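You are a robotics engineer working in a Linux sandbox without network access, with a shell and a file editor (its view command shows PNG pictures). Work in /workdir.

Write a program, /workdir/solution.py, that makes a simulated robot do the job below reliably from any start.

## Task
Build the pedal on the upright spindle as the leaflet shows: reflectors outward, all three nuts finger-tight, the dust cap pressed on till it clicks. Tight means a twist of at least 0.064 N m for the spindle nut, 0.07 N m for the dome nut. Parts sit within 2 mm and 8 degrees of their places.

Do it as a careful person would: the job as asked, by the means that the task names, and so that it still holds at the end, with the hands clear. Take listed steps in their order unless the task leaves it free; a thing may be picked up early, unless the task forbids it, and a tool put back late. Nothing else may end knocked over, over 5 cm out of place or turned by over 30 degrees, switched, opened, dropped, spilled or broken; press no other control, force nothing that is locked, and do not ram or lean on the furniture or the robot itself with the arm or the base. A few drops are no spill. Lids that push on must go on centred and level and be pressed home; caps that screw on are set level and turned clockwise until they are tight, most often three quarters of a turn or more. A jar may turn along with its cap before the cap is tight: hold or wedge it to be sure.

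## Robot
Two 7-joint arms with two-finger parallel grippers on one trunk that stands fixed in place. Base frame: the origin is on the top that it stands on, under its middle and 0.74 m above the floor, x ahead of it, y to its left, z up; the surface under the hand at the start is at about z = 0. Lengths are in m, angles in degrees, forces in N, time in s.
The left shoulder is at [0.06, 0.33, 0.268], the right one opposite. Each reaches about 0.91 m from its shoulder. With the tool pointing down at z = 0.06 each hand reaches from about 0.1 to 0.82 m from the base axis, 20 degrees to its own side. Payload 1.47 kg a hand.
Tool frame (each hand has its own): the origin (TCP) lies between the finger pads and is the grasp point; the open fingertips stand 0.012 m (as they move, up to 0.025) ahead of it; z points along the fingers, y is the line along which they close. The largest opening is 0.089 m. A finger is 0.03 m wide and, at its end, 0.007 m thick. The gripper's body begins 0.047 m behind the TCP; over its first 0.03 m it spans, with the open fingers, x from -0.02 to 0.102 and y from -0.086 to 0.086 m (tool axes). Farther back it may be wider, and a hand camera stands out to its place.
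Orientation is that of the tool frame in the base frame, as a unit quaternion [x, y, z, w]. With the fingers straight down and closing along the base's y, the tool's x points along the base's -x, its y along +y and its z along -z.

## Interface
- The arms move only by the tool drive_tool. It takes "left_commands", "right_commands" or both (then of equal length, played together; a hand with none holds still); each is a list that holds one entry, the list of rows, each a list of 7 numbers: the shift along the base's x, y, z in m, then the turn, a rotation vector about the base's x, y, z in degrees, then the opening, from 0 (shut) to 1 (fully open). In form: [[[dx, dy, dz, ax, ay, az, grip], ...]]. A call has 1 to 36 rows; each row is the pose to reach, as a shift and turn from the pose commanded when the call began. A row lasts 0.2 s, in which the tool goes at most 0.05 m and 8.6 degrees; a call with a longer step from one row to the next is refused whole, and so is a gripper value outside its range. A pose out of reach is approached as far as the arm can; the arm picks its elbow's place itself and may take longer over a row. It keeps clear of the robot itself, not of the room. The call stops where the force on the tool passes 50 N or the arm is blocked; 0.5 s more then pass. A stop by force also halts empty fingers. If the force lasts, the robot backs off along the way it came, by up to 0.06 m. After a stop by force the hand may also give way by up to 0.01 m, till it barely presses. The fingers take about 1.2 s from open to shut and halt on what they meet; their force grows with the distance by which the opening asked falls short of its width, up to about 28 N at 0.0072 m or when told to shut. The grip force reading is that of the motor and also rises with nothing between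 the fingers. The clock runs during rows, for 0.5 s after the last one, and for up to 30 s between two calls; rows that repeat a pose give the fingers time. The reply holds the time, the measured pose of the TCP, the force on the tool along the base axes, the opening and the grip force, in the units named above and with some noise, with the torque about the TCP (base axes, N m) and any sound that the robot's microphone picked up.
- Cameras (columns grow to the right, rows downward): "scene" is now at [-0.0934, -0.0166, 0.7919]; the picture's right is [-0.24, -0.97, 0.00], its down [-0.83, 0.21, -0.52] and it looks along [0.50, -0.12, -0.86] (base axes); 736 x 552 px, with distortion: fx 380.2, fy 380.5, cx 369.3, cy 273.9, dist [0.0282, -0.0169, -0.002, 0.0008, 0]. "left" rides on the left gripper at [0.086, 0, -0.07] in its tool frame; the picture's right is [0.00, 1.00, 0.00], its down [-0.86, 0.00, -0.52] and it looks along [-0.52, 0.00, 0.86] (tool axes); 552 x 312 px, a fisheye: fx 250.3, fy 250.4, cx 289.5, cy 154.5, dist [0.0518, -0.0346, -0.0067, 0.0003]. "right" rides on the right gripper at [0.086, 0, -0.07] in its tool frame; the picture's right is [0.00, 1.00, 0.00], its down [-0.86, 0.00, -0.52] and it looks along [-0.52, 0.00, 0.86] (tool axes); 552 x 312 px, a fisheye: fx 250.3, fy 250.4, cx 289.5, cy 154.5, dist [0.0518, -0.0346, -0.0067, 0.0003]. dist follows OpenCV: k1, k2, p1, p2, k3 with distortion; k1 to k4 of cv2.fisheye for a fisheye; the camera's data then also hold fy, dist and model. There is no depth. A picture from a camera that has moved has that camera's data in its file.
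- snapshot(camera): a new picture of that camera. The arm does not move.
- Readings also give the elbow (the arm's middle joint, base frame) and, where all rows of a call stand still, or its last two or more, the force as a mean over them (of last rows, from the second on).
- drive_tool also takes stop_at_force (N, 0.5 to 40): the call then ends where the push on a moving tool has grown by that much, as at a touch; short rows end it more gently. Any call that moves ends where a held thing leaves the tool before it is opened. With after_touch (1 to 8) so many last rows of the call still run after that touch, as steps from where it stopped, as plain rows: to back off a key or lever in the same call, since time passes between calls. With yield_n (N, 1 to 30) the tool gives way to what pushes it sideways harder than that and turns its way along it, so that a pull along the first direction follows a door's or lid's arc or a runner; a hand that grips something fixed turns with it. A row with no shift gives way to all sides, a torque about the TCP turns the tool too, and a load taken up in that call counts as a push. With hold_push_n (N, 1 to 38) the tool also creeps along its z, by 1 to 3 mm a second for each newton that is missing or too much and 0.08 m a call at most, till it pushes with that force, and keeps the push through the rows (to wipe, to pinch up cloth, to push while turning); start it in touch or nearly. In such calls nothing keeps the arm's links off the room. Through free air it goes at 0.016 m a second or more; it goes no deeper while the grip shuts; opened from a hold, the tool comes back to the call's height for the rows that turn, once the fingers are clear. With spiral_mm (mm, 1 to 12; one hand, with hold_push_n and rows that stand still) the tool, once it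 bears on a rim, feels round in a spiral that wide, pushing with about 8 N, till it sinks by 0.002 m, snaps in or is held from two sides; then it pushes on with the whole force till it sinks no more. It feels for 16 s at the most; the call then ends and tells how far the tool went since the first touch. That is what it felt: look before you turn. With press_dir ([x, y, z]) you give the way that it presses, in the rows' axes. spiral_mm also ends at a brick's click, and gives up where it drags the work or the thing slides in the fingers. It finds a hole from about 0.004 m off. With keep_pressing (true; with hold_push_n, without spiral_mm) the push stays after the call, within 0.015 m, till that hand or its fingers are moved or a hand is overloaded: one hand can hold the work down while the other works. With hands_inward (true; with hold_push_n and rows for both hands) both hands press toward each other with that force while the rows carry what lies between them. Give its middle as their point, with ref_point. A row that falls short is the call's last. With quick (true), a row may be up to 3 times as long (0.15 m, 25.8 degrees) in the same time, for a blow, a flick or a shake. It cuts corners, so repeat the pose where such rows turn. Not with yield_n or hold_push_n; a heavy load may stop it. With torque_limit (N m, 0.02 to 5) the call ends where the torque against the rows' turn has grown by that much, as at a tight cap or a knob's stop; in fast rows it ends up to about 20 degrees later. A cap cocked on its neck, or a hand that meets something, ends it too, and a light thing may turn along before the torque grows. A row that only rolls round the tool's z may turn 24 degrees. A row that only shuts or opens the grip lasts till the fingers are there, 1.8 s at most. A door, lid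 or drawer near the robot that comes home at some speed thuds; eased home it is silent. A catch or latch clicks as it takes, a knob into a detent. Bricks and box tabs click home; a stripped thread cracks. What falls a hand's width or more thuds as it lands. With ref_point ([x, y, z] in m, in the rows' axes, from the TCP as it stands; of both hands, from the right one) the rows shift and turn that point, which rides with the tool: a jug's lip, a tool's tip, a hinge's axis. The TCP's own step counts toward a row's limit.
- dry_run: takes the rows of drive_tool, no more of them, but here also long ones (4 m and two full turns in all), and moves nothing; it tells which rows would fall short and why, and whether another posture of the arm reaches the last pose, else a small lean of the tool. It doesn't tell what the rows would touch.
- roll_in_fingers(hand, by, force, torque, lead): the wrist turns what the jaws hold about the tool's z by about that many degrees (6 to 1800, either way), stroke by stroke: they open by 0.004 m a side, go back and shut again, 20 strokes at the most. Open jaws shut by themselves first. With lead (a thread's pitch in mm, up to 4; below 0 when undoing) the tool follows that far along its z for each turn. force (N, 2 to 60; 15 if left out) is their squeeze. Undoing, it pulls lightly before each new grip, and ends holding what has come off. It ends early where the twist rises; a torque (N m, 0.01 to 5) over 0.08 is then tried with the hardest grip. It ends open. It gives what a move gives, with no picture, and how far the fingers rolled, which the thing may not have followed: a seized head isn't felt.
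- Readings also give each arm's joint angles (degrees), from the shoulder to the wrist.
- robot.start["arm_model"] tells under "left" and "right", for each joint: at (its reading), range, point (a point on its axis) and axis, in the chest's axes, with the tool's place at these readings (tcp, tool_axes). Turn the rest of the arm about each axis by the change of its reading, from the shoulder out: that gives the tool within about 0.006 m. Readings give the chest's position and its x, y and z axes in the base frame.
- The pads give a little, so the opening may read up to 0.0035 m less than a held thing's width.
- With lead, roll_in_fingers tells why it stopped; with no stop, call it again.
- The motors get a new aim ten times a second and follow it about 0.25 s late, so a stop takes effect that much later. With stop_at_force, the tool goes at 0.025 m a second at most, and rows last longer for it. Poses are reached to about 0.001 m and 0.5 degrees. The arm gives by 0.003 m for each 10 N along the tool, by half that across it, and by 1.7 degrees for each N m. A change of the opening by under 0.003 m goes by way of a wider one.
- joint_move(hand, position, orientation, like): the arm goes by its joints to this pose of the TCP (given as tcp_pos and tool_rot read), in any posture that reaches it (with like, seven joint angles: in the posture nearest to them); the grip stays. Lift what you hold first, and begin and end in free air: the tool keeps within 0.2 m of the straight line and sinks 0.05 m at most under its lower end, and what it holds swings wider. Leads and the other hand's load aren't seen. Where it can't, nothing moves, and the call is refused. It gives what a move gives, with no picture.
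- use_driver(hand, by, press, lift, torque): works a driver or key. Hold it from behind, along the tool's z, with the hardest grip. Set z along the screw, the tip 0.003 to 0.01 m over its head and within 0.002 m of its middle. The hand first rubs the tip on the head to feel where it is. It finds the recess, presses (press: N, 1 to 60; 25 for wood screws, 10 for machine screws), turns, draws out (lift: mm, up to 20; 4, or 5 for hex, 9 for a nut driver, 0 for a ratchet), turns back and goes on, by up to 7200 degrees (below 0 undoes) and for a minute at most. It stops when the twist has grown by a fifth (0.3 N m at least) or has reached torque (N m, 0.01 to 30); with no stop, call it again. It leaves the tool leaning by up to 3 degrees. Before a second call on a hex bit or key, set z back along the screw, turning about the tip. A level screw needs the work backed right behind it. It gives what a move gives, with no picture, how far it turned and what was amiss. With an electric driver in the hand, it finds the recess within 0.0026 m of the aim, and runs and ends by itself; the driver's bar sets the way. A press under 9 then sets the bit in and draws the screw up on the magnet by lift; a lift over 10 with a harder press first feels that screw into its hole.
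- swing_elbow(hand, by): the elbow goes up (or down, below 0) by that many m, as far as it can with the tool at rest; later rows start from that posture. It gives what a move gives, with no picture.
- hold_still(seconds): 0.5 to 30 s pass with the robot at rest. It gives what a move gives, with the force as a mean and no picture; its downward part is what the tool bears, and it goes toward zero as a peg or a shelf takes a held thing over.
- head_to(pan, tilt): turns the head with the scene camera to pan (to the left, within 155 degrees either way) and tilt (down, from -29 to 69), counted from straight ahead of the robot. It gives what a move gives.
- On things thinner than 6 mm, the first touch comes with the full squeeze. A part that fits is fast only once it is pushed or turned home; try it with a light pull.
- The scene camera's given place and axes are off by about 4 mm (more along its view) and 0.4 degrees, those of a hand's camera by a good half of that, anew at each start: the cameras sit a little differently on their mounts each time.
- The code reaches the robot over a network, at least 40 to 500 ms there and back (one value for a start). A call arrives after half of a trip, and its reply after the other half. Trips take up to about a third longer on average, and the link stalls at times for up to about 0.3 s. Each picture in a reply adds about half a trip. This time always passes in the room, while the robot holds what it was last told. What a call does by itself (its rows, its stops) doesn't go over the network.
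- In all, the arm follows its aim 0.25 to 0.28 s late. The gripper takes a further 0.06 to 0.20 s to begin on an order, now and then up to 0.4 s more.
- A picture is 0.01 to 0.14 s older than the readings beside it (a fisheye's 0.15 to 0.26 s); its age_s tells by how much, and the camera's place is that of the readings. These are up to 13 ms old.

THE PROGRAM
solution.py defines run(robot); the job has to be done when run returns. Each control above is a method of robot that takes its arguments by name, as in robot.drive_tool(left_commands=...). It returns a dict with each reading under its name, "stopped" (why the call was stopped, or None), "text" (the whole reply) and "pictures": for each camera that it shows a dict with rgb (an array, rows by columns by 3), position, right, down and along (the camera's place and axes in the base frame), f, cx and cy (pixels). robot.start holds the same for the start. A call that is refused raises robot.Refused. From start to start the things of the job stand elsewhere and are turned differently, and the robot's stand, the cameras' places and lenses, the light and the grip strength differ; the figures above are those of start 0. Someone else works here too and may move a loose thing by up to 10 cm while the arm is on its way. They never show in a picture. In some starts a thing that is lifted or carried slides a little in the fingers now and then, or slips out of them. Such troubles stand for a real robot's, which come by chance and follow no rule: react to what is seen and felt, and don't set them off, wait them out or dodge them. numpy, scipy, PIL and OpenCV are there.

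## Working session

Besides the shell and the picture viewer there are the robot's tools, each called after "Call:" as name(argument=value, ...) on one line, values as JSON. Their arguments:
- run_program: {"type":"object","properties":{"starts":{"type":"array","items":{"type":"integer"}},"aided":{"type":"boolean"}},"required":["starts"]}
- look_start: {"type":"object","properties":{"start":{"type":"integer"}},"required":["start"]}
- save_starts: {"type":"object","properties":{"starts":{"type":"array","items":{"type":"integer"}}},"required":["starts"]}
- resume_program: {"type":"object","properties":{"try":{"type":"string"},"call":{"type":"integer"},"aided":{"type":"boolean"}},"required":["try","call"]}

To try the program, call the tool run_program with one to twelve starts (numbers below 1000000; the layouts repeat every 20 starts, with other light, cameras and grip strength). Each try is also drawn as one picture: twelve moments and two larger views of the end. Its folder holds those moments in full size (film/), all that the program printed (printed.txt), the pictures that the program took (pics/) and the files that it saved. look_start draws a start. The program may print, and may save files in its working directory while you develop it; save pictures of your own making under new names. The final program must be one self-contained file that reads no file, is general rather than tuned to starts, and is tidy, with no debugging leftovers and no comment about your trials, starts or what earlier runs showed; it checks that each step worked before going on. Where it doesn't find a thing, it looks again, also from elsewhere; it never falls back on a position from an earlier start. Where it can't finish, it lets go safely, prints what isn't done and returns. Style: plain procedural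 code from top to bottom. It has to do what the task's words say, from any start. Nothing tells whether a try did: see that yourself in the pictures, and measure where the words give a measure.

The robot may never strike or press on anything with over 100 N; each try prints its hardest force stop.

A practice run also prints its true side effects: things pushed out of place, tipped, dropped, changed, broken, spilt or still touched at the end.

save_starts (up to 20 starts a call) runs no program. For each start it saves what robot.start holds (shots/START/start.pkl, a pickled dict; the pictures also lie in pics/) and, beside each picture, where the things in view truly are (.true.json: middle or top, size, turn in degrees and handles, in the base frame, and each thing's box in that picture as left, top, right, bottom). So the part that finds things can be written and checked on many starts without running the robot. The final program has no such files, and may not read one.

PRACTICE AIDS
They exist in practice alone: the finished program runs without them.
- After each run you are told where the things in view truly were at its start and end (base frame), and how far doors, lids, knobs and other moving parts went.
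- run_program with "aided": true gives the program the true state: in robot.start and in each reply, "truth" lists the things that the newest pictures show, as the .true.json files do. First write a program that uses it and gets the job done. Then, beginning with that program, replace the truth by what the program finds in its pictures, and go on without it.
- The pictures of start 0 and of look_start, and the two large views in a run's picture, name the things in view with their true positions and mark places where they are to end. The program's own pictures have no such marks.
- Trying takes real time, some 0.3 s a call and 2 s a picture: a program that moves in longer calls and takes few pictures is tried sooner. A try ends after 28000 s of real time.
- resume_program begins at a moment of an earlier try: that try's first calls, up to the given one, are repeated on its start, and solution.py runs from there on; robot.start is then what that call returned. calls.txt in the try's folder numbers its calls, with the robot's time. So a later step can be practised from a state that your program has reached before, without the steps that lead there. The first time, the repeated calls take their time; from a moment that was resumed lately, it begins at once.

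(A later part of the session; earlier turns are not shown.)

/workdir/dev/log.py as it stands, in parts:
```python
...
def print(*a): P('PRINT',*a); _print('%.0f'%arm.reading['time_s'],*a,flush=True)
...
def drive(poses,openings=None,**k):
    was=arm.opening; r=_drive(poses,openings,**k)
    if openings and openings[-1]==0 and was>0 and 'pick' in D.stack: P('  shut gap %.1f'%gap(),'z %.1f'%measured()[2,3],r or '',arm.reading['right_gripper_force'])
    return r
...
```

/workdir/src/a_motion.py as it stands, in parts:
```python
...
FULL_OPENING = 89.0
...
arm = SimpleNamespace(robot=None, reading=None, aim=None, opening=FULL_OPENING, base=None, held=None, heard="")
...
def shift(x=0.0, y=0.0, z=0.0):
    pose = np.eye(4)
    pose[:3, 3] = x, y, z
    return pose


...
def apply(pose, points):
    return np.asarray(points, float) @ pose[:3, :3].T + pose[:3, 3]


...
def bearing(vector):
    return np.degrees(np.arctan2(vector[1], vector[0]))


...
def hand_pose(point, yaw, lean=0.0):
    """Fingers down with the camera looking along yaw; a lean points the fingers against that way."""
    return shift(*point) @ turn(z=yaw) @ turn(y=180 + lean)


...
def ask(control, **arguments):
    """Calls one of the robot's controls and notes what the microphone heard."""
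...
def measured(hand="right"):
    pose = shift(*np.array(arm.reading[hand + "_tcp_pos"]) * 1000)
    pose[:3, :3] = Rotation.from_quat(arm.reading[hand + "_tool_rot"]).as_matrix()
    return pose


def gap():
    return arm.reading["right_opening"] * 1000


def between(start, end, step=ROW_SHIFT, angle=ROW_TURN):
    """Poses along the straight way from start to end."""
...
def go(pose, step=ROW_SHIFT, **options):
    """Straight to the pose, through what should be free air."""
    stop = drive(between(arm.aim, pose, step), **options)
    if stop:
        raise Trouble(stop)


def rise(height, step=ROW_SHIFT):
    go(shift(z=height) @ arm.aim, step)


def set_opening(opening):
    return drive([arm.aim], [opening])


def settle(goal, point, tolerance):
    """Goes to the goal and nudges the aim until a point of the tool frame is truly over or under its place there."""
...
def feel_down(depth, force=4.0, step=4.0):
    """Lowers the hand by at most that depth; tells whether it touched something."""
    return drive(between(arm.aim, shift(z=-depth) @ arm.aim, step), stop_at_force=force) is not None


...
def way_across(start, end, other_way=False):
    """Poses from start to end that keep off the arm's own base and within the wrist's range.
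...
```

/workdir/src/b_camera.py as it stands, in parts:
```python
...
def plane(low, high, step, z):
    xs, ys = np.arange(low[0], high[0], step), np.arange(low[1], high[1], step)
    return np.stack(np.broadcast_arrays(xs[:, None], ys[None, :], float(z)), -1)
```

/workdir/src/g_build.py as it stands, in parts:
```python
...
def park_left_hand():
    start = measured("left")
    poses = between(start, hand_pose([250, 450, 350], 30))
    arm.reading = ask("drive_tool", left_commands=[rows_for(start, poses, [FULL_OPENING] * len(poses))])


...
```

```bash
cd /workdir; cat src/g_build.py
```

```text
# ---------------------------------------------------------------- the pedal

TUBE_TOP, ROD_TOP, TREAD_LENGTH, SLOT_MIDDLE = 119.5, 117.5, 62.0, 8.45
SEAT_HEIGHTS = {"large bearing": 36.0, "barrel": 36.0, "small bearing": 115.5, "washer": 120.7, "spindle nut": 122.6,
                "tread": 46.5, "reflector": 46.5, "end plate": 108.5, "dome nut": 111.0, "dust cap": 116.0}
SEAT_RADII = {"tread": ROD_RADIUS, "dome nut": ROD_RADIUS, "reflector": ROD_RADIUS + SLOT_MIDDLE}
CARRY_HEIGHT = SPINDLE_TOP + 22
NUT_TORQUE = 0.12
SEATED = 1.4
# For pushing a part down: the fingers' opening and yaws, how far outward of the part's middle they press, and the force.
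PUSHES = {"small bearing": (10.5, ACROSS, 0, 8), "washer": (10.5, ACROSS, 0, 5), "tread": (8, ACROSS, 0, 10),
          "reflector": (0, ALONG, 3.5, 8), "end plate": (23, ACROSS, 0, 10), "dome nut": (0, ALONG, 0, 3),
          "dust cap": (0, ACROSS, 0, 20)}


def seat_of(name, side=0):
    """Where a part belongs in the pedal's frame, whose x runs along the flange."""
    return turn(z=180 * side) @ shift(SEAT_RADII.get(name, 0.0), 0, SEAT_HEIGHTS[name])


def upright(pose):
    return shift(*pose[:3, 3]) @ turn(z=bearing(pose[:3, 0]))


def see_pedal(views, parts):
    """Measures, by these of its parts, how the pedal has turned on the spindle and how it leans in its play."""
    large = [(part.kind.shape, part.seat) for part in parts if part.kind.name in ("barrel", "tread", "end plate")]
    if not large:
        return
    shape, centred = joined(large), shift(*room.stand[:3, 3]) @ turn(z=bearing(room.pedal[:3, 0]))
    for turns in (np.arange(-6, 7, 2), np.arange(-90, 90, 3)):
        match, pose = best_match(views, shape, [centred @ turn(z=more) for more in turns], level_moves(1, 1))
        if match > 0.3:
            break
    room.pedal = fit(views, shape, lambda x, y, *lean: shift(x, y) @ about(centred[:3, 3] + 40 * UP, turn(*lean)) @ pose,
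                     [0.3, 0.3, 0.5, 0.5, 5], (3, 2, 1.5, 1.2))


def tone_shown(views, sort, pose):
    """How strongly the sort's tone shows at the pose, in the view that shows it best."""
    points = apply(pose, [sort.shape.edges[:, 0] * [scale, scale, 1] for scale in np.arange(0.5, 1, 0.1)])
    return max(np.percentile(sample(view.colour, project(view, points)) @ sort.tone[0], 92) for view in views)


def feel_seat(part):
    """Like see_seat, by the height at which the fingertips meet something."""
    part.raised = push_down(part)
    part.pose = room.pedal @ part.seat @ shift(z=part.raised)
    return part.raised > -3


def see_seat(part, count=2):
    """Looks for a part at its seat or stuck above it; notes its pose, and how far it is raised and turned."""
    sort = part.kind
    views = views_of(apply(room.pedal @ part.seat, UP * height_of(sort)), count, 50)
    others = [other for other in room.built if other is not part]
    see_pedal(views, others + [part])
    if sort.shape is DOME_NUT:
        return feel_seat(part)
    place = room.pedal @ part.seat
    blockers = solids_at(STAND_DETAIL, room.stand) + [planes for other in others
                                                      for planes in solids_at(other.kind.shape, room.pedal @ other.seat)]
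    turns = np.arange(-40, 41, 10) if sort.rests[0].period in (60, 360) else [0]
    raises = np.outer(np.arange(-0.5, min(SPINDLE_TOP + 1 - part.seat[2, 3], 72), 0.5), UP)
    rough = best_match(views, sort.shape, [place @ turn(z=yaw) for yaw in turns], raises, blockers)[1]
    part.pose = refit(views, sort.shape, rough, blockers, rise=1)
    if sort.shape is TREAD:
        part.pose = right_way_round(views, TREAD, part.pose, sort.rests[0], blockers)
    part.raised, part.turned = part.pose[2, 3] - place[2, 3], bearing((inverse(place) @ part.pose)[:3, 0])
    part.match = edge_match(views, sort.shape, part.pose, blockers=blockers)[0] / sort.usual_match
    return part.match > 0.5 and tone_shown(views, sort, part.pose) > 0.8


# ---------------------------------------------------------------- putting a part on

def foot_of_held():
    return (measured() @ arm.held.in_hand)[:3, 3]


def holding_at(point, yaw):
    """The hand's pose that has the held part upright with its foot at the point."""
    return shift(*point) @ turn(z=yaw) @ inverse(arm.held.in_hand)


def carry_over(place, yaws):
    """Brings the held part over a place, turned there by the handiest of the yaws; returns its bearing."""
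    outward = (place[:3, 3] - room.stand[:3, 3]) * [1, 1, 0]
    options = []
    for yaw in bearing(place[:3, 0]) + np.array(yaws):
        pose = holding_at([*place[:2, 3], CARRY_HEIGHT], yaw)
        options.append(SimpleNamespace(pose=pose, yaw=yaw, then=[], cost=pose[:3, 2] @ outward / 3))
    best = safest(obstacles(), options, lambda option: gap(), 1)
    if best is None:
        raise Trouble(f"the hand can't bring the {arm.held.kind.name} to its place")
    travel(best.pose)
    see_held(look())
    return best.yaw


def come_over(entry, yaw):
    go(holding_at(entry + 8 * UP, yaw), 10)
    see_held(look())
    go(holding_at(entry + 2 * UP, yaw), 4)


def find_way_in(entry, yaw, depth=3.0, force=2.0, twists=(0,), tries=40):
    """Sets the held part's foot lightly on spots ever farther round the entry, till it sinks in by that depth."""
    drift = np.zeros(3)
    for attempt in range(tries):
        spot = entry + heading(137.5 * attempt) * 0.22 * np.sqrt(attempt)
        above = holding_at(spot - drift + 1.6 * UP, yaw + twists[attempt % len(twists)])
        drive([shift(z=above[2, 3] - arm.aim[2, 3]) @ arm.aim, above])
        if attempt % 8 == 7:
            see_held(look())
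        feel_down(depth + 3 + 0.3 * force, force, 0.4)
        miss = foot_of_held() - spot
        if miss[2] < -depth:
            return
        drift += 0.3 * miss * [1, 1, 0] - 0.1 * drift
    raise Trouble(f"the {arm.held.kind.name} finds no way on")


def enter(entry, yaw, **options):
    come_over(entry, yaw)
    find_way_in(entry, yaw, **options)


def side_force():
    drive([arm.aim] * 3)
    return np.array(arm.reading["right_mean force"]) * [1, 1, 0]


def slide_down(end):
    """Lowers the held part till its foot is at end, and gives way to the side where it binds."""
    for attempt in range(10):
        left = foot_of_held()[2] - end
        if left < 1:
            return
        if feel_down(left - 4, 5, 3) if left > 7 else feel_down(left + 0.3, 5, 0.6):
            if foot_of_held()[2] < end + 2:
                return
            go(shift(*0.15 * side_force() + 0.3 * heading(137.5 * attempt) + UP) @ arm.aim)
    if foot_of_held()[2] > end + 8:
        raise Trouble(f"the {arm.held.kind.name} sticks on its way down")


def leave_on():
    """Lets go, and lifts the hand clear of the pedal."""
    let_go()
    lowest = apply(arm.aim, hand_points(round(arm.opening)))[:, 2].min()
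    rise(max(5.0, SPINDLE_TOP + 22 - lowest), 10)


def thread_on_spindle(sort, yaws, force):
    """Fetches a part and brings it onto the spindle's tip; returns its bearing."""
    fetch(sort)
    yaw = carry_over(room.stand @ turn(z=90), yaws)
    enter(apply(room.stand, UP * SPINDLE_TOP), yaw, force=force)
    go(holding_at([*room.stand[:2, 3], foot_of_held()[2]], yaw))
    return yaw


# ---------------------------------------------------------------- working on what is on

def lower_to(pose, opening):
    """Comes down on a pose with the fingers at that opening; tells whether they touched something."""
    set_opening(opening)
    start = shift(z=max(0.0, SPINDLE_TOP + 22 + tip_length(opening) - pose[2, 3])) @ pose
    travel(hover(obstacles(), start, opening))
    return feel_down(arm.aim[2, 3] - pose[2, 3], 4, 2)


def push_down(part, force=None):
    """Presses on a part with the fingertips on both sides of what it slides on; returns how far it is over its seat."""
    opening, yaws, outward, usual_force = PUSHES[part.kind.name]
    top = apply(room.pedal @ part.seat, [outward, 0, height_of(part.kind)])
    poses = [hand_pose(top + UP * tip_length(opening), bearing(room.pedal[:3, 0]) + yaw) for yaw in yaws]
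    lower_to(min(poses, key=wrist_cost), opening)
    press(force or usual_force, 10)
    raised = measured()[2, 3] - tip_length(opening) - top[2]
    ease_off(SPINDLE_TOP + 30 - top[2])
    return raised


def push_home(part):
    if push_down(part) > SEATED:
        raise Trouble(f"the {part.kind.name} doesn't go down to its seat")


def take_hold(sort, pose):
    """Grips a part that is on the spindle or on a rod."""
    resting = SimpleNamespace(pose=upright(pose), rest=sort.rests[0])
    grip = min(grips_for(resting, resting.rest.holds), key=lambda grip: wrist_cost(grip.pose))
    if lower_to(grip.pose, grip.width + FINGER_ROOM):
        raise Trouble(f"a finger met something beside the {sort.name}")
    set_opening(0)


def turn_by(sort, pose, angle):
    take_hold(sort, pose)
    go(about(pose[:3, 3], turn(z=angle)) @ arm.aim)
    leave_on()


def shake_barrel(pose):
    """Leads the barrel round in its play, so that it and its bearings drop into each other, and leaves it centred."""
    take_hold(KINDS["barrel"], pose)
    centred = shift(*(room.stand[:3, 3] - apply(pose, UP * 68))[:2]) @ arm.aim
    drive([shift(*heading(angle) * min(0.9, (900 - angle) / 300)) @ centred for angle in range(0, 901, 45)])
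    leave_on()


# ---------------------------------------------------------------- the steps

def fit_large_bearing(part):
    """It slides the last of its way, which is too long for the fingers."""
    thread_on_spindle(part.kind, ALL_ROUND, 4)
    slide_down(68)
    leave_on()


def mend_large_bearing(part):
    """Nothing: the barrel takes it along to its seat."""


def fit_barrel(part):
    yaw = thread_on_spindle(part.kind, ACROSS, 3)
    slide_down(part.seat[2, 3])
    settle(holding_at([*room.stand[:2, 3], foot_of_held()[2] + 0.3], yaw), apply(arm.held.in_hand, UP * 30), 0.3)
    room.pedal = shift(*room.stand[:3, 3]) @ turn(z=yaw)
    leave_on()


def mend_barrel(part):
    shake_barrel(part.pose)


def fit_small_bearing(part):
    thread_on_spindle(part.kind, ALL_ROUND, 5)
    slide_down(TUBE_TOP - 1.2)
    leave_on()
    mend_small_bearing(part)


def mend_small_bearing(part):
    for _ in range(4):
        if push_down(part) < SEATED:
            return
        shake_barrel(room.pedal @ seat_of("barrel"))
    raise Trouble("the small bearing doesn't go into the barrel")


def fit_washer(part):
    thread_on_spindle(part.kind, ALL_ROUND, 2)
    slide_down(124)
    leave_on()


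def fit_spindle_nut(part):
    fetch(part.kind)
    entry = apply(room.stand, UP * SPINDLE_TOP)
    come_over(entry, carry_over(room.stand, ALL_ROUND))
    feel_down(5, 2.5, 0.4)
    for _ in range(8):
        miss = (entry - foot_of_held()) * [1, 1, 0]
        if np.linalg.norm(miss) < 0.7:
            break
        drive([shift(z=2) @ arm.aim, shift(*0.5 * miss + 2 * UP) @ arm.aim])
        feel_down(5, 2.5, 0.4)
    too_high = measured()[2, 3] - tip_length(gap()) - foot_of_held()[2] - 1
    if too_high > 1:
        arm.held = None
        drive([arm.aim] + [shift(z=-too_high) @ arm.aim] * 3, [gap() + 4] * 3 + [0])
    tighten_spindle_nut()


def mend_spindle_nut(part):
    take_hold(part.kind, shift(*room.stand[:2, 3] - part.pose[:2, 3]) @ part.pose)
    tighten_spindle_nut()


def tighten_spindle_nut():
    arm.held = None
    for _ in range(6):
        arm.reading = ask("roll_in_fingers", hand="right", by=1800, lead=1.25, force=15, torque=NUT_TORQUE)
        arm.aim, arm.opening = measured(), gap()
        if arm.reading["stopped"] or gap() < 18:
            break
    if "torque asked for" not in (arm.reading["stopped"] or "") or gap() < 18:
        raise Trouble("the spindle nut didn't come tight")
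    rise(30, 10)


def fit_tread(part):
    place = room.pedal @ part.seat
    fetch(part.kind, place=shift(z=CARRY_HEIGHT - place[2, 3]) @ upright(place))
    enter(apply(place, UP * (ROD_TOP - part.seat[2, 3])), carry_over(place, [0]), force=3)
    slide_down(part.seat[2, 3])
    leave_on()


def is_askew(part):
    return part.kind.shape is TREAD and abs(part.turned) > 4


def mend_tread(part):
    if is_askew(part):
        turn_by(part.kind, part.pose, -part.turned)
    if part.raised > 1:
        push_home(part)


def check_tread(tread):
    """Squares a built tread if it has turned on its rod."""
    for _ in range(3):
        if not see_seat(tread, 3) or not is_askew(tread):
            return
        turn_by(tread.kind, tread.pose, -tread.turned)
    see_seat(tread, 3)


def fit_reflector(part):
    tread = next(other for other in room.built if other.kind.shape is TREAD and other.seat[0, 3] * part.seat[0, 3] > 0)
    check_tread(tread)
    place = tread.pose @ shift(SLOT_MIDDLE)
    fetch(part.kind)
    enter(apply(place, UP * TREAD_LENGTH), carry_over(place, ACROSS))
    lowest = apply(measured(), hand_points(round(gap())))[:, 2].min()
    slide_down(foot_of_held()[2] - (lowest - ROD_TOP - 1.5))
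    leave_on()


def fit_end_plate(part):
    for tread in [other for other in room.built if other.kind.shape is TREAD]:
        check_tread(tread)
    fetch(part.kind)
    enter(apply(room.pedal, UP * TUBE_TOP), carry_over(room.pedal @ part.seat, ACROSS), depth=4.5, force=3,
          twists=(0, 0.8, -0.8))
    slide_down(part.seat[2, 3])
    leave_on()
    push_home(part)


def stroke_for(seat):
    """The hand's yaw in the middle of a stroke, and the nut's offset in the fingers that keeps them off the barrel."""
    place = room.pedal @ seat
    outward = bearing(place[:3, 0])
    return min([(outward, 8), (outward + 180, -8)], key=lambda way: abs(wrist_roll_at(hand_pose(place[:3, 3], way[0]))))


def on_dome_nut(foot, yaw, offset):
    """The hand's pose with the nut between its fingertips."""
    return hand_pose(foot + UP * (2.5 + tip_length(0)), yaw) @ shift(-offset)


def fit_dome_nut(part):
    place = room.pedal @ part.seat
    middle, offset = stroke_for(part.seat)
    start = middle + 60 - bearing(place[:3, 0]) - hand_yaw(inverse(fetch(part.kind, offset).in_hand))
    enter(apply(place, UP * (ROD_TOP - part.seat[2, 3])), carry_over(place, [start]), depth=1.3, force=2.5)
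    tighten_dome_nut(foot_of_held(), middle, offset)


def mend_dome_nut(part):
    middle, offset = stroke_for(part.seat)
    if lower_to(on_dome_nut(part.pose[:3, 3], middle + 60, offset), 17):
        raise Trouble("a finger met something beside the dome nut")
    set_opening(0)
    tighten_dome_nut(part.pose[:3, 3].copy(), middle, offset)


def tighten_dome_nut(foot, middle, offset):
    """Turns the gripped nut by a third of a turn a stroke, till it has withstood the torque twice running."""
    arm.held, stops = None, 0
    for stroke in range(32):
        step = 4 if stops else 8
        sweep = [about(foot, turn(z=-angle)) @ arm.aim for angle in range(step, 121, step)]
        stop = drive(sweep, torque_limit=NUT_TORQUE, **({"hold_push_n": 2} if stroke < 3 else {}))
        if gap() < 9:
            raise Dropped("the fingers lost the dome nut")
        stops = stops + 1 if "torque grew" in (stop or "") else 0
        turned = wrap(middle + 60 - hand_yaw(measured()))
        note_stroke(stroke, stop, foot)
        if stops > 1 and turned < 45:
            set_opening(16)
            return rise(40, 10)
        foot[2] = max(foot[2] - 0.8 * turned / 360, SEAT_HEIGHTS["dome nut"] - 0.5)
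        back = between_yaws(middle + 60 - turned, middle + 60)
        poses = [arm.aim] + [on_dome_nut(foot, yaw, offset) for yaw in [*back, back[-1], back[-1]]]
        drive(poses, [16] * (len(poses) - 1) + [0])
    raise Trouble("the dome nut didn't come tight")


def between_yaws(start, end):
    return np.linspace(start, end, int(abs(end - start) / 8) + 2)[1:]


def note_stroke(*values):
    pass


def fit_dust_cap(part):
    across = -hand_yaw(inverse(fetch(part.kind).in_hand))
    yaw = carry_over(room.pedal, [across, across + 180])
    come_over(apply(room.pedal, UP * SPINDLE_TOP), yaw)
    arm.heard = ""
    if feel_down(SPINDLE_TOP - TUBE_TOP, 3, 1.5) and foot_of_held()[2] > TUBE_TOP + 4:
        raise Trouble("the dust cap doesn't go over the spindle nut")
    find_way_in(apply(room.pedal, UP * TUBE_TOP), yaw, 1.2, 4)
    leave_on()
    mend_dust_cap(part)


def mend_dust_cap(part):
    for force in (None, 36):
        if push_down(part, force) < SEATED and "snap" in arm.heard:
            return
    raise Trouble("the dust cap didn't click home")


STEPS = [("large bearing", 0, fit_large_bearing, mend_large_bearing), ("barrel", 0, fit_barrel, mend_barrel),
         ("small bearing", 0, fit_small_bearing, mend_small_bearing), ("washer", 0, fit_washer, push_home),
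         ("spindle nut", 0, fit_spindle_nut, mend_spindle_nut),
         ("tread", 0, fit_tread, mend_tread), ("tread", 1, fit_tread, mend_tread),
         ("reflector", 0, fit_reflector, push_home), ("reflector", 1, fit_reflector, push_home),
         ("end plate", 0, fit_end_plate, push_home),
         ("dome nut", 0, fit_dome_nut, mend_dome_nut), ("dome nut", 1, fit_dome_nut, mend_dome_nut),
         ("dust cap", 0, fit_dust_cap, mend_dust_cap)]


def carry_out(name, side, fit_it, mend):
    """Fits a part and checks it at its seat; mends or repeats what has gone wrong."""
    part = SimpleNamespace(kind=KINDS[name], seat=seat_of(name, side))
    action, mended = fit_it, 0
    for _ in range(7):
        trouble = None
        try:
            if not room.built:
                clear_round_spindle()
            action(part)
        except Trouble as why:
            print(f"Trying again: {why}.")
            trouble = why
            free_hand()
            if action is fit_it and not isinstance(why, Missing) and is_on_table(part.kind):
                continue
        mended += not trouble and action is mend
        if not see_seat(part) and not see_seat(part, 4) and (trouble or is_on_table(part.kind)):
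            if isinstance(trouble, Missing):
                raise trouble
            action = fit_it
        elif not trouble and (mended > 1 or part.raised < SEATED + 0.6 * mended and not is_askew(part)):
            room.built.append(part)
            return
        else:
            action = mend
    raise Trouble(f"the {name} could not be fitted")


def square_pedal():
    """Turns the finished pedal back along the stand."""
    plate = next(part for part in room.built if part.kind.shape is END_PLATE)
    for _ in range(3):
        angle = wrap(bearing(room.stand[:3, 1]) - bearing(room.pedal[:3, 0]), 180)
        if abs(angle) < 3:
            return
        turn_by(plate.kind, room.pedal @ plate.seat, angle)
        see_seat(plate)


def park_left_hand():
    start = measured("left")
    poses = between(start, hand_pose([250, 450, 350], 30))
    arm.reading = ask("drive_tool", left_commands=[rows_for(start, poses, [FULL_OPENING] * len(poses))])


def run(robot):
    arm.robot, arm.reading, arm.held = robot, robot.start, None
    arm.aim, arm.opening = measured(), FULL_OPENING
    arm.base = np.array(robot.start["arm_model"]["right"]["point"][0]) * 1000
    try:
        park_left_hand()
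        survey()
        for step in STEPS:
            carry_out(*step)
        square_pedal()
        print("The pedal is built.")
    except Trouble as why:
        left = ", ".join(name for name, *_ in STEPS[len(room.built):]) or "squaring the pedal"
        print(f"Not done: {left}, because {why}.")
        if room.stand is not None:
            free_hand()
    ease_off(max(5.0, SURVEY_HEIGHT - arm.aim[2, 3]))
```

```bash
cd /workdir; ls; ls runs* 2>/dev/null | tail -30; cat dev/log.py; cat dev/mk.sh; cat dev/inject.py; cat dev/show.sh
```

```text
bak
data
dev
log.txt
pics
runs
shots
solution.py
src
start0
016_start18
016_start19
017_start0
017_start4
018_start0
018_start1
018_start4
018_start9
019_start0
019_start1
020_start0
020_start1
020_start4
021_start0
021_start1
021_start4
021_start6
022_start2
022_start3
022_start7
022_start9
023_start15
023_start16
023_start2
023_start8
024_start2
025_start10
025_start15
025_start2
025_start8


# ======================================================== DEV LOGGING
import pickle, time, copy, traceback, os
np.set_printoptions(linewidth=220, suppress=True, precision=1)
D = SimpleNamespace(stack=[], n=0, truth=[], t0=time.time(), tone=0, cap=2700)
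TN={'end plate':'pedal end plate','barrel':'pedal barrel','tread':'rubber tread','reflector':'amber reflector','washer':'brass washer'}
_print=print
LOG=open('log.txt','w')
def P(*a): _print('%6.1f'%arm.reading['time_s'], ' '*len(D.stack), *a, file=LOG, flush=True)
def print(*a): P('PRINT',*a); _print('%.0f'%arm.reading['time_s'],*a,flush=True)
def tru(name, near):
    c=[t for t in D.truth if t['name']==TN.get(name,name)]
    if not c: return ''
    t=min(c,key=lambda t:np.linalg.norm(np.array(t['centre'])*1000-near))
    return 'true-bel %s yaw %s tilt %s'%(np.round(np.array(t['centre'])*1000-near,1),t['yaw'],t['tilt'])
def mid(shape,pose): return apply(pose,(shape.corners.min(0)+shape.corners.max(0))/2)
def heldinfo():
    h=arm.held
    if not h: return ''
    p=measured()@h.in_hand
    return 'foot %s %s'%(p[:3,3],tru(h.kind.name,mid(h.kind.shape,p)))
class Spy:
    def __init__(s,r): s.r=r; s.start=r.start; s.Refused=r.Refused
    def __getattr__(s,n):
        def f(**k):
            if time.time()-D.t0>D.cap: raise SystemError('dev time cap')
            r=getattr(s.r,n)(**k)
            if r.get('truth'): D.truth=r['truth']
            if n=='snapshot': D.pic=r['pictures']['right']
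            elif n=='dry_run':
                if 'right hand would fall short' in r: P('   dry:',r['right hand would fall short'][:130])
            else:
                extra={a:b for a,b in r.items() if not a.startswith(('left','right','chest','head','text','time','truth','pict','stopped','arm_model'))}
                opts={a:b for a,b in k.items() if not a.endswith('commands') and a not in('hand','press_dir')}
                if r['stopped'] or extra or 'hold_push_n' in k or n!='drive_tool' or getattr(D,'verbose',0):
                    old=arm.reading; before=measured()[:3,3]; arm.reading=r
                    P('  >',n if n!='drive_tool' else '',opts,(r['stopped'] or '').replace('(right hand): the force on the tool changed','force').replace('stopped in ','')[:(13 if 'force on the tool changed' in (r['stopped'] or '') else 90)],extra or '','z %.1f'%measured()[2,3],'side',(measured()[:3,3]-before)[:2],'F',r['right_ft_force'],'T',r['right_wrist_torque'],'gap %.1f'%gap(),heldinfo())
                    arm.reading=old
            return r
        return f
def plain(p): return dict(kind=p.kind.name,rest=[r is getattr(p,'rest',p.kind.rests[0]) for r in p.kind.rests].index(True),**{k:getattr(p,k) for k in('pose','seat','in_hand','gap') if hasattr(p,k)},point=p.grip.point if hasattr(p,'grip') else None)
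def wrapf(name,after=None,show=True):
    f=globals()[name]
    def g(*a,**k):
        if show: P(name,*[x for x in a if isinstance(x,(str,int,float))])
        D.stack.append(name)
        try: r=f(*a,**k)
        except Trouble as e: P('TROUBLE',e) if not getattr(e,'said',0) else 0; e.said=1; raise
        finally: D.stack.pop()
        if after: after(r,*a,**k)
        return r
    g.__name__=name
    globals()[name]=g
def after_look(v):
    pickle.dump(dict(pic=D.pic,tool=v.tool,gap=v.opening,stack=list(D.stack),mount=camera.mount,offset=camera.offset,level=0.0,table=camera.table_colour,truth=D.truth,time=arm.reading['time_s'],
        held=plain(arm.held) if arm.held else None,parts=[plain(p) for p in room.parts],built=[plain(p) for p in room.built],stand=room.stand,pedal=room.pedal,leaflets=room.leaflets,holders=[(s is PEG,p) for s,p,o in room.holders]),open('view%03d.pkl'%D.n,'wb'))
    D.n+=1
wrapf('look',after_look,False)
def restno(p): return ['','L','L2'][[r is p.rest for r in p.kind.rests].index(True)]
def after_survey(r):
    P('mount',camera.mount[:3,3],'offset',camera.offset,'stand',room.stand[:3,3],'yaw %.1f'%bearing(room.stand[:3,0]),'leaflets',len(room.leaflets),'real %d cpu %d'%(time.time()-D.t0,time.process_time()))
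    P('; '.join('%s %d %d %.2f %s'%(p.kind.name,*middle_of(p)[:2],p.match,restno(p)) for p in room.parts))
    pickle.dump((room.boards,room.clutter),open('maps%03d.pkl'%D.n,'wb'))
wrapf('survey',after_survey)
wrapf('take_stock',after_survey)
_drive=drive
def drive(poses,openings=None,**k):
    was=arm.opening; r=_drive(poses,openings,**k)
    if openings and openings[-1]==0 and was>0 and 'pick' in D.stack: P('  shut gap %.1f'%gap(),'z %.1f'%measured()[2,3],r or '',arm.reading['right_gripper_force'])
    return r
wrapf('look_closely',lambda r,p:P(' close',p.kind.name,'views',D.n-(len(r) if r else 3),'n',len(r or ()),'NOT THERE' if not r else '',middle_of(p),'yaw %.0f'%bearing(p.pose[:3,0]),restno(p),'tilt %.0f'%np.degrees(np.arccos(min(1,(p.pose@inverse(p.rest.pose))[2,2]))),'match %.2f'%p.match,tru(p.kind.name,middle_of(p))),False)
wrapf('best_grip',lambda g,*a:P(' grip',None if g is None else 'yaw %.0f lean %.0f point %s roll %.0f clear %s'%(hand_yaw(g.pose),hand_lean(g.pose),g.point,wrist_roll_at(g.pose),clearances(obstacles(a[0]),apply(g.pose,load_points(g.width+FINGER_ROOM))))),False)
wrapf('pick',lambda r,*a:P(' picked gap %.1f'%gap(),'lean',turn_between(a[0].rest.pose,turn(z=-bearing((a[0].pose@inverse(a[0].rest.pose))[:3,0]))@a[0].pose)[:2],heldinfo()),False)
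_ts=tone_shown
def tone_shown(*a): D.tone=_ts(*a); return D.tone
wrapf('see_seat',lambda r,p,count=2:P(' seat view',D.n-count,p.kind.name,'THERE' if r else 'ABSENT','pedal %.1f'%bearing(room.pedal[:3,0]),apply(room.pedal,[0,0,119])[:2]-room.stand[:2,3],'match %.2f tone %.2f raised %.1f turned %.1f off'%(getattr(p,'match',0),D.tone,p.raised,getattr(p,'turned',0)),(inverse(room.pedal@p.seat)@p.pose)[:2,3],tru(p.kind.name,mid(p.kind.shape,p.pose))),False)
_sh=see_held
def see_held(v):
    old=arm.held.in_hand; m=_sh(v); new=arm.held.in_hand
    P('  held view',D.n-1,'%.2f'%m,'d',new[:3,3]-old[:3,3],'rot',turn_between(old,new),heldinfo()); return m
wrapf('find_way_in',lambda r,p,*a,**k:P(' in',foot_of_held()-p,heldinfo()),False)
wrapf('slide_down',lambda r,*a,**k:P(' slid',heldinfo()),False)
wrapf('push_down',lambda r,*a:P(' pushed %.1f'%r))
for n in ('search','put_down','drag','square_pedal','turn_by','shake_barrel','free_hand','clear_round_spindle'): wrapf(n)
for n in [n for n in globals() if n.startswith(('fit_','mend_'))]: wrapf(n)
STEPS=[(a,c,globals()[f.__name__],globals()[m.__name__]) for a,c,f,m in STEPS]
def note_stroke(k,stop,axis):
    if k%6==0 or stop:
        T=arm.reading['right_wrist_torque'];F=arm.reading['right_ft_force']; g=gap()
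        if D.truth: look()
        P('  stroke',k,'axis',axis,'F',F,'T',T,'gap %.1f'%g,tru('dome nut',axis),'| barrel',tru('barrel',apply(room.pedal,[0,0,77.7])))
_run=run
def run(robot):
    try: _run(Spy(robot))
    except Exception: print(traceback.format_exc()[-900:])
    print('END real %d cpu %d'%(time.time()-D.t0,time.process_time()))
#!/bin/bash
# mk.sh [extra files...]  -> solution.py
cd /workdir; cat src/*.py "$@" > solution.py; python3 -c "import solution" && wc -l solution.py; rm -rf __pycache__

# ======================================================== DEV: let each part fall once on its way
D.dropped=set(); D.rng=np.random.default_rng()
_travel=travel
def travel(goal):
    import inspect
    key=len(room.built)
    if arm.held and inspect.stack()[1].function=='carry_over' and key not in D.dropped and (not SKIP or key not in SKIP):
        D.dropped.add(key)
        poses=route(obstacles(),goal)
        far=[i for i,p in enumerate(poses) if np.linalg.norm((p-goal)[:2,3])>25] or [0]
        k=int(D.rng.integers(1,max(far)+2)); name=arm.held.kind.name; g=gap(); arm.held=None
        poses=poses[:k+3]
        drive(poses,[0]*min(k-1,len(poses)-1)+[g+14]*(len(poses)-min(k-1,len(poses)-1)))
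        P('INJECT',name,'at',measured()[:3,3])
        raise Dropped('dropped '+name)
    return _travel(goal)
SKIP=()
_carry=carry_out
def carry_out(name,side,*a):
    n=len(room.built)
    try: _carry(name,side,*a)
    except Trouble as e:
        print('STEP FAILED',name,e,[ (t['centre'],t['yaw'],t['tilt']) for t in D.truth if t['name']==TN.get(name,name)])
        if name in('barrel','tread','end plate'): raise
        free_hand(); room.built.append(SimpleNamespace(kind=KINDS[name],seat=seat_of(name,side)))
_ts2=take_stock
def take_stock():
    seen={}; l=globals()['look']
    def lk():
        v=l()
        for t in D.truth:
            if t['name'] in [TN.get(k,k) for k in KINDS] and np.hypot(*(np.array(t['centre'][:2])*1000-room.stand[:2,3]))>1 : seen[t['name'],tuple(t['centre'])]=t
        return v
    globals()['look']=lk
    try: _ts2()
    finally: globals()['look']=l
    name=STEPS[len(room.built)][0]
    P('TRUTH',[(np.round(np.array(t['centre'])*1000),t['yaw'],t['tilt']) for t in seen.values() if t['name']==TN.get(name,name)])
#!/bin/bash
# show.sh run_start from to
awk -v a=${2:-0} -v b=${3:-99999} '($1+0>=a && $1+0<=b) || $1+0==0' /workdir/runs/$1/log.txt | sed -e 's/  */ /g' -e 's/\[ /[/g' -e "s/{'stop_at_force': \([0-9.]*\)}/f\1/" -e 's/true-bel/tb/' -e 's/ force b* *z/ z/' | cut -c1-${4:-190}
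```

```bash
cd /workdir; grep -n "shut gap\|close washer\|close small\|grip yaw\|PRINT\|picked\|drag" runs/025_start8/log.txt | cut -c1-200 | head -90
```

```text
7: 154.0    grip yaw 90 lean 0 point [ 0.   0.  19.4] roll 142 clear [5, 6]
8: 165.3      shut gap 22.1 z 47.3  27.3
10: 168.6    picked gap 22.1 lean [-0.  0.] foot [312.4  47.7  47.2] true-bel [-0.4  0.3 -0.2] yaw -91.0 tilt 0
18: 216.3    grip yaw -121 lean -0 point [0.  0.  7.9] roll -31 clear [6, 6]
19: 230.6      shut gap 20.7 z 87.1  27.8
21: 234.1    picked gap 20.7 lean [0. 0.] foot [475.  -27.3  38.5] true-bel [ 0.2  0.4 -0.3] yaw 59.0 tilt 0
33: 307.8    close small bearing views 39 n 3  [310.5 -21.4  24.5] yaw -1  tilt 0 match 1.07 true-bel [0.5 0.4 0.5] yaw -91.0 tilt 0
34: 307.8    grip yaw -166 lean 0 point [ 0.   0.  21.9] roll 37 clear [6, 6]
35: 318.8      shut gap 16.4 z 48.9  27.7
37: 322.1    picked gap 16.4 lean [-0. -0.] foot [310.4 -21.1  47.8] true-bel [ 0.6  0.1 -0.3] yaw -91.0 tilt 0
49: 379.1    close washer views 48 n 3  [372.   45.3  22.9] yaw 2  tilt 0 match 1.37 true-bel [ 0.  -0.3  0.1] yaw -91.0 tilt 0
50: 379.1    grip yaw -268 lean -0 point [ 0.   0.  21.7] roll 104 clear [5, 6]
51: 390.9      shut gap 0.0 z 49.4  21.7
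53: 393.6   PRINT Trying again: the fingers missed the washer.
54: 406.6    close washer views 52 n 3  [373.2  45.2  22.9] yaw -7  tilt 0 match 1.42 true-bel [-0.2 -0.2  0.1] yaw -91.0 tilt 0
55: 406.6    grip yaw -262 lean -0 point [ 0.   0.  21.7] roll 114 clear [5, 6]
56: 432.8      shut gap 0.0 z 49.3  22.2
58: 435.1   PRINT Trying again: the fingers missed the washer.
59: 447.7    close washer views 56 n 3  [372.8  45.5  22.9] yaw -6  tilt 0 match 1.36 true-bel [0.2 0.5 0.1] yaw -92.0 tilt 0
60: 447.7    grip yaw 84 lean -0 point [ 0.   0.  21.7] roll 130 clear [5, 6]
61: 467.3      shut gap 0.2 z 49.3  21.9
63: 469.6   PRINT Trying again: the fingers missed the washer.
64: 483.3    close washer views 60 n 3  [373.8  45.5  22.9] yaw 0  tilt 0 match 1.23 true-bel [0.2 0.5 0.1] yaw -97.0 tilt 0
65: 483.3    grip yaw -270 lean -0 point [ 0.   0.  21.7] roll 123 clear [5, 6]
66: 499.1      shut gap 15.1 z 46.8  27.6
69: 502.4  PRINT Trying again: the washer slipped out of the fingers.
79: 610.9    close washer views 79 n 3  [350.8  45.6  10.9] yaw -3  tilt 0 match 1.34 true-bel [0.2 0.4 0.1] yaw -78.0 tilt 180
83: 610.9    grip yaw 42 lean -0 point [-12.    0.   21.7] roll 164 clear [1, 6]
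86: 624.8   PRINT Trying again: a finger met something beside the washer.
87: 638.1    close washer views 83 n 3  [351.2  46.5  10.9] yaw -3  tilt 0 match 1.29 true-bel [ 0.8 -0.5  0.1] yaw -79.0 tilt 180
92: 638.1   drag
95: 676.2    close washer views 86 n 3  [346.   35.8  10.9] yaw 0  tilt 0 match 1.25 true-bel [0.  0.2 0.1] yaw -78.0 tilt 180
97: 676.2    grip yaw 75 lean -0 point [-12.    0.   21.7] roll 121 clear [3, 6]
100: 692.9      shut gap 0.0 z 36.0  21.5
102: 695.3   PRINT Trying again: the fingers missed the washer.
103: 707.2    close washer views 90 n 3  [340.9  37.2  10.9] yaw -2  tilt 0 match 1.39 true-bel [ 0.1 -0.2  0.1] yaw -79.0 tilt 180
105: 707.2    grip yaw 88 lean 0 point [-12.    0.   21.7] roll 143 clear [3, 6]
108: 726.2      shut gap 14.5 z 35.2  28.1
110: 728.6  PRINT Trying again: the washer slipped out of the fingers.
116: 841.6    close washer views 109 n 3  [337.1  36.5  10.9] yaw 4  tilt 0 match 1.29 true-bel [-0.1  0.5  0.1] yaw -91.0 tilt 180
117: 841.6    grip yaw -221 lean 0 point [ 0.   0.  21.7] roll 70 clear [2, 6]
120: 859.1      shut gap 0.1 z 36.0  22.3
122: 861.5   PRINT Trying again: the fingers missed the washer.
123: 876.0    close washer views 113 n 3  [336.2  35.7  10.9] yaw -3  tilt 0 match 1.27 true-bel [-0.2  0.3  0.1] yaw -93.0 tilt 180
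124: 876.0    grip yaw -213 lean 0 point [ 0.   0.  21.7] roll 65 clear [2, 6]
127: 892.9      shut gap 0.0 z 35.9 stopped in row 9 (right hand): the held thing left the tool; the commanded pose is now the measured one 22.6
129: 895.2   PRINT Trying again: the fingers missed the washer.
130: 909.9    close washer views 117 n 0 NOT THERE [336.2  35.7  10.9] yaw -1  tilt 0 match 1.27 true-bel [ -7.2 -11.7   0.1] yaw -89.0 tilt 180
151: 940.9    close washer views 123 n 3  [329.2  24.5  10.9] yaw 1  tilt 0 match 1.28 true-bel [-0.2 -0.5  0.1] yaw -89.0 tilt 180
152: 940.9    grip yaw -224 lean 0 point [ 0.   0.  21.7] roll 71 clear [4, 6]
155: 958.1      shut gap 0.3 z 35.8  22.2
157: 960.4   PRINT Trying again: the fingers missed the washer.
158: 973.5    close washer views 127 n 3  [324.2  19.3  10.9] yaw 8  tilt 0 match 1.39 true-bel [ 0.8 -0.3  0.1] yaw -88.0 tilt 180
159: 973.5    grip yaw -247 lean 0 point [ 0.   0.  21.7] roll 95 clear [5, 6]
162: 992.3      shut gap 0.2 z 35.8  21.7
164: 994.6   PRINT Trying again: the fingers missed the washer.
165:1008.1    close washer views 131 n 0 NOT THERE [324.   19.3  10.9] yaw 2  tilt 0 match 1.39 true-bel [-8.  -4.3  0.1] yaw -88.0 tilt 180
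167:1046.0    close washer views 139 n 3  [316.   15.2  10.9] yaw -0  tilt 0 match 1.15 true-bel [-0.  -0.2  0.1] yaw -88.0 tilt 180
168:1046.0    grip yaw -255 lean -0 point [ 0.   0.  21.7] roll 138 clear [5, 6]
171:1065.0      shut gap 14.3 z 35.3  27.8
173:1066.4  PRINT Trying again: the washer slipped out of the fingers.
179:1180.4    close washer views 158 n 3  [319.6  15.3  10.9] yaw 3  tilt 0 match 1.35 true-bel [ 0.4 -0.3  0.1] yaw -89.0 tilt 180
180:1180.4    grip yaw -267 lean -0 point [ 0.   0.  21.7] roll 121 clear [5, 6]
183:1202.3      shut gap 0.4 z 35.8  21.9
185:1204.6   PRINT Trying again: the fingers missed the washer.
186:1216.4    close washer views 162 n 3  [318.1  15.5  10.9] yaw -4  tilt 0 match 1.28 true-bel [ 0.9 -0.5  0.1] yaw -89.0 tilt 180
187:1216.4    grip yaw -259 lean -0 point [ 0.   0.  21.7] roll 111 clear [5, 6]
190:1234.1      shut gap 0.0 z 35.9  21.9
192:1236.4   PRINT Trying again: the fingers missed the washer.
193:1248.6    close washer views 166 n 0 NOT THERE [318.2  15.4  10.9] yaw -2  tilt 0 match 1.28 true-bel [10.8  2.6  0.1] yaw -88.0 tilt 180
215:1279.4    close washer views 172 n 3  [328.7  18.4  10.9] yaw -2  tilt 0 match 1.31 true-bel [ 0.3 -0.4  0.1] yaw -88.0 tilt 180
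216:1279.4    grip yaw -242 lean 0 point [ 0.   0.  21.7] roll 89 clear [5, 6]
219:1297.7      shut gap 0.2 z 36.0  22.3
221:1300.0   PRINT Trying again: the fingers missed the washer.
222:1313.6    close washer views 176 n 3  [325.6  16.1  10.9] yaw 2  tilt 0 match 1.30 true-bel [ 0.4 -0.1  0.1] yaw -93.0 tilt 180
223:1313.6    grip yaw -253 lean -0 point [ 0.   0.  21.7] roll 84 clear [5, 6]
226:1331.2      shut gap 0.0 z 35.8  21.8
228:1333.5   PRINT Trying again: the fingers missed the washer.
229:1347.4    close washer views 180 n 3  [320.6  14.3  10.9] yaw 2  tilt 0 match 1.24 true-bel [ 0.4 -0.3  0.1] yaw -93.0 tilt 180
230:1347.4    grip yaw -268 lean -0 point [ 0.   0.  21.7] roll 98 clear [4, 6]
233:1364.5      shut gap 0.1 z 35.9  21.8
235:1366.8   PRINT Trying again: the fingers missed the washer.
236:1378.8    close washer views 184 n 0 NOT THERE [320.5  14.3  10.9] yaw -1  tilt 0 match 1.24 true-bel [-5.5 -0.3  0.1] yaw -94.0 tilt 180
258:1409.4    close washer views 190 n 3  [314.1  13.6  10.9] yaw 3  tilt 0 match 1.38 true-bel [0.9 0.4 0.1] yaw -94.0 tilt 180
259:1409.4    grip yaw -267 lean 0 point [ 0.   0.  21.7] roll 109 clear [5, 6]
262:1427.2      shut gap 0.2 z 36.0  22.1
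264:1429.5   PRINT Trying again: the fingers missed the washer.
265:1441.3    close washer views 194 n 3  [311.5  13.7  10.9] yaw -0  tilt 0 match 1.36 true-bel [0.5 0.3 0.1] yaw -93.0 tilt 180
266:1441.3    grip yaw 90 lean -0 point [ 0.   0.  21.7] roll 113 clear [5, 6]
269:1460.9      shut gap 0.2 z 35.9  21.9
```

```bash
cd /workdir; ls dev; tail -40 $(ls dev/e*.py | sort -V | tail -2 | head -1)
```

```text
ba.py
base.py
cal0.npy
cam.py
crop.py
e1.py
e10.py
e11.py
e2.py
e3.py
e4.py
e5.py
e6.py
e7.py
e8.py
e9.py
ed.py
fit.py
inject.py
last.sh
lib.py
log.py
m_parts.py
m_stand.py
mk.sh
mock.py
mont.py
pv.py
s1.py
show.sh
stand0.json
standrough.py
sum.py
t1.py
t10.py
t11.py
t12.py
t13.py
t14.py
t15.py
t16.py
t17.py
t18.py
t19.py
t2.py
t20.py
t21.py
t22.py
t23.py
t24.py
t25.py
t3.py
t30.py
t31.py
t32.py
t33.py
t34.py
t35.py
t36.py
t37.py
t38.py
t39.py
t4.py
t40.py
t41.py
t42.py
t43.py
t44.py
t45.py
t46.py
t47.py
t5.py
t6.py
t7.py
t8.py
t9.py
x1.py

def run(robot):
    import re
    arm.robot, arm.reading, arm.held = robot, robot.start, None
    arm.aim, arm.opening = measured(), FULL_OPENING
    arm.base = np.array(robot.start["arm_model"]["right"]["point"][0]) * 1000
    print(arm.base, robot.start["arm_model"]["right"])
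    park_left_hand()
    for b in (-58, 50):
      for rel in (0, 90, 180, 270):
        yaw=b+rel
        drive(way_across(arm.aim, hand_pose(arm.base*[1,1,0]+heading(b)*260+UP*300, yaw)))
        out='b %d rel %d J7 %d |'%(b,rel,arm.reading['right_joint angles'][6])
        for z in (35, 130, 250):
          out+=' z%d:'%z
          for lean in ((-45,-30,-15,0,15,30,45) if rel%180==0 else (0,)):
            rs=np.arange(260,20,-8)
            poses=[hand_pose(arm.base*[1,1,0]+heading(b)*r+UP*z, yaw, lean) for r in rs]
            r=ask('dry_run',right_commands=[rows_for(arm.aim,poses,[40]*len(poses))])
            m=r.get('right hand would fall short')
            if m:
                k=int(re.search(r'row (\d+)',m)[1]); why=re.search(r': (.*?)[;(]',m)[1]
                out+=' %d%s'%(rs[k-1],'' if 'body' in why else '('+why[:8]+')')
            else: out+=' ok'
        print(out)
```

```bash
cd /workdir; cat > dev/e12.py <<'EOF'

def run(robot):
    import time
    t0=time.time()
    np.set_printoptions(precision=1,suppress=True)
    arm.robot, arm.reading, arm.held = robot, robot.start, None
    arm.aim, arm.opening = measured(), FULL_OPENING
    arm.base = np.array(robot.start["arm_model"]["right"]["point"][0]) * 1000
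    park_left_hand()
    def where(name):
        for cam in ('right','scene'):
            r=ask('snapshot',camera=cam)
            c=[t for t in r['truth'] if t['name']==name]
            if c: return np.array(c[0]['centre'])*1000,c[0]['tilt']
    T=ask('snapshot',camera='scene')['truth']
    print([(t['name'],np.round(np.array(t['centre'])*1000).tolist()) for t in T])
    w,_=where('brass washer')
    yaw=bearing(w-arm.base)+90
    set_opening(24)
    drive(way_across(arm.aim,hand_pose([*w[:2],300],yaw)))
    go(hand_pose([*w[:2],70],yaw))
    def z(): return measured()[2,3]
    # on the peg
    for depth,close in ((3.3,0),(3.3,0),(2.3,0),(1.3,0),(1.3,12),(4.5,0),(6,0),(4.5,0)):
        w,tilt=where('brass washer')
        goal=hand_pose([*w[:2],w[2]+0.9-depth+25],yaw)
        go(shift(z=10)@goal); feel_down(7.5,5,5); settle(goal,[0,0,22],0.6)
        z0=z(); f0=arm.reading['right_ft_force']
        drive([arm.aim]*2,[arm.opening,close])
        print('peg depth',depth,'close',close,'goal %.1f before %.1f after %.1f gap %.1f'%(goal[2,3],z0,z(),gap()),f0,arm.reading['right_ft_force'],w,tilt,flush=True)
        if depth==4.5 and 'seen' in locals(): break
        if depth==6: seen=1
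        set_opening(24); rise(20)
    rise(12,4); rise(150); print('gap',gap())
    others=np.array([t['centre'][:2] for t in T])*1000
    spots=plane((200,-480),(450,0),10,0).reshape(-1,3)
    d=np.linalg.norm(spots[:,None,:2]-others,axis=2).min(1)
    spot=spots[d.argmax()]; print('spot',spot,d.max())
    yaw=bearing(spot-arm.base)+90
    drive(way_across(arm.aim,hand_pose([*spot[:2],220],yaw)))
    go(hand_pose([*spot[:2],40],yaw)); feel_down(20,3,1); print('touch',z()); set_opening(24); rise(30)
    rng=np.random.default_rng(int(abs(w[0]*10)))
    opts=[(f,c,l) for f in (0,3,8,16) for c in (0,12,'slow') for l in (0,)]+[(f,c,l) for f in (3,8) for c in (0,12) for l in (10,25)]
    for k in rng.permutation(len(opts)):
        if time.time()-t0>420: break
        force,close,lean=opts[k]
        w,tilt=where('brass washer')
        goal=hand_pose([*w[:2],w[2]-0.9],yaw,lean)@shift(12*(lean>0),0,-25)
        low=apply(goal,[(-15,0,25),(15,0,25)])[:,2].min()
        goal=shift(z=w[2]-0.9-low)@goal
        go(shift(z=12)@goal); settle(shift(z=2)@goal,[0,0,25],0.6)
        feel_down(6,2,0.5); z0=z()
        if force: drive([arm.aim]*5,hold_push_n=force,press_dir=[0,0,-1],keep_pressing=True)
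        z1=z()
        ops=[21,18,15,12,12,12] if close=='slow' else [close]*4
        r=drive([arm.aim]*len(ops),ops,**(dict(hold_push_n=force,press_dir=[0,0,-1]) if force else {}))
        z2,g2,F=z(),gap(),arm.reading['right_ft_force']
        drive(between(arm.aim,shift(z=12)@arm.aim,4)); g3=gap()
        w2,tilt2=where('brass washer')
        msg=''
        if w2[2]>w[2]+5:
            drive([shift(x=30)@arm.aim,shift(x=-30*0)@arm.aim]*2); w3,t3=where('brass washer'); msg='HELD under tip by %.1f gap %.1f'%(z()-25-w3[2]+0.9,gap())
            feel_down(16,2,1)
        print('F',force,'close',close,'lean',lean,'| touch %.1f pushed %.1f shut %.1f gap %.1f Fz %.1f | lifted gap %.1f'%(z0-goal[2,3],z1-goal[2,3],z2-goal[2,3],g2,F[2],g3),w2-w,tilt2,msg,flush=True)
        set_opening(24); rise(20)
EOF
dev/mk.sh dev/e12.py
```

```text
2156 solution.py
```

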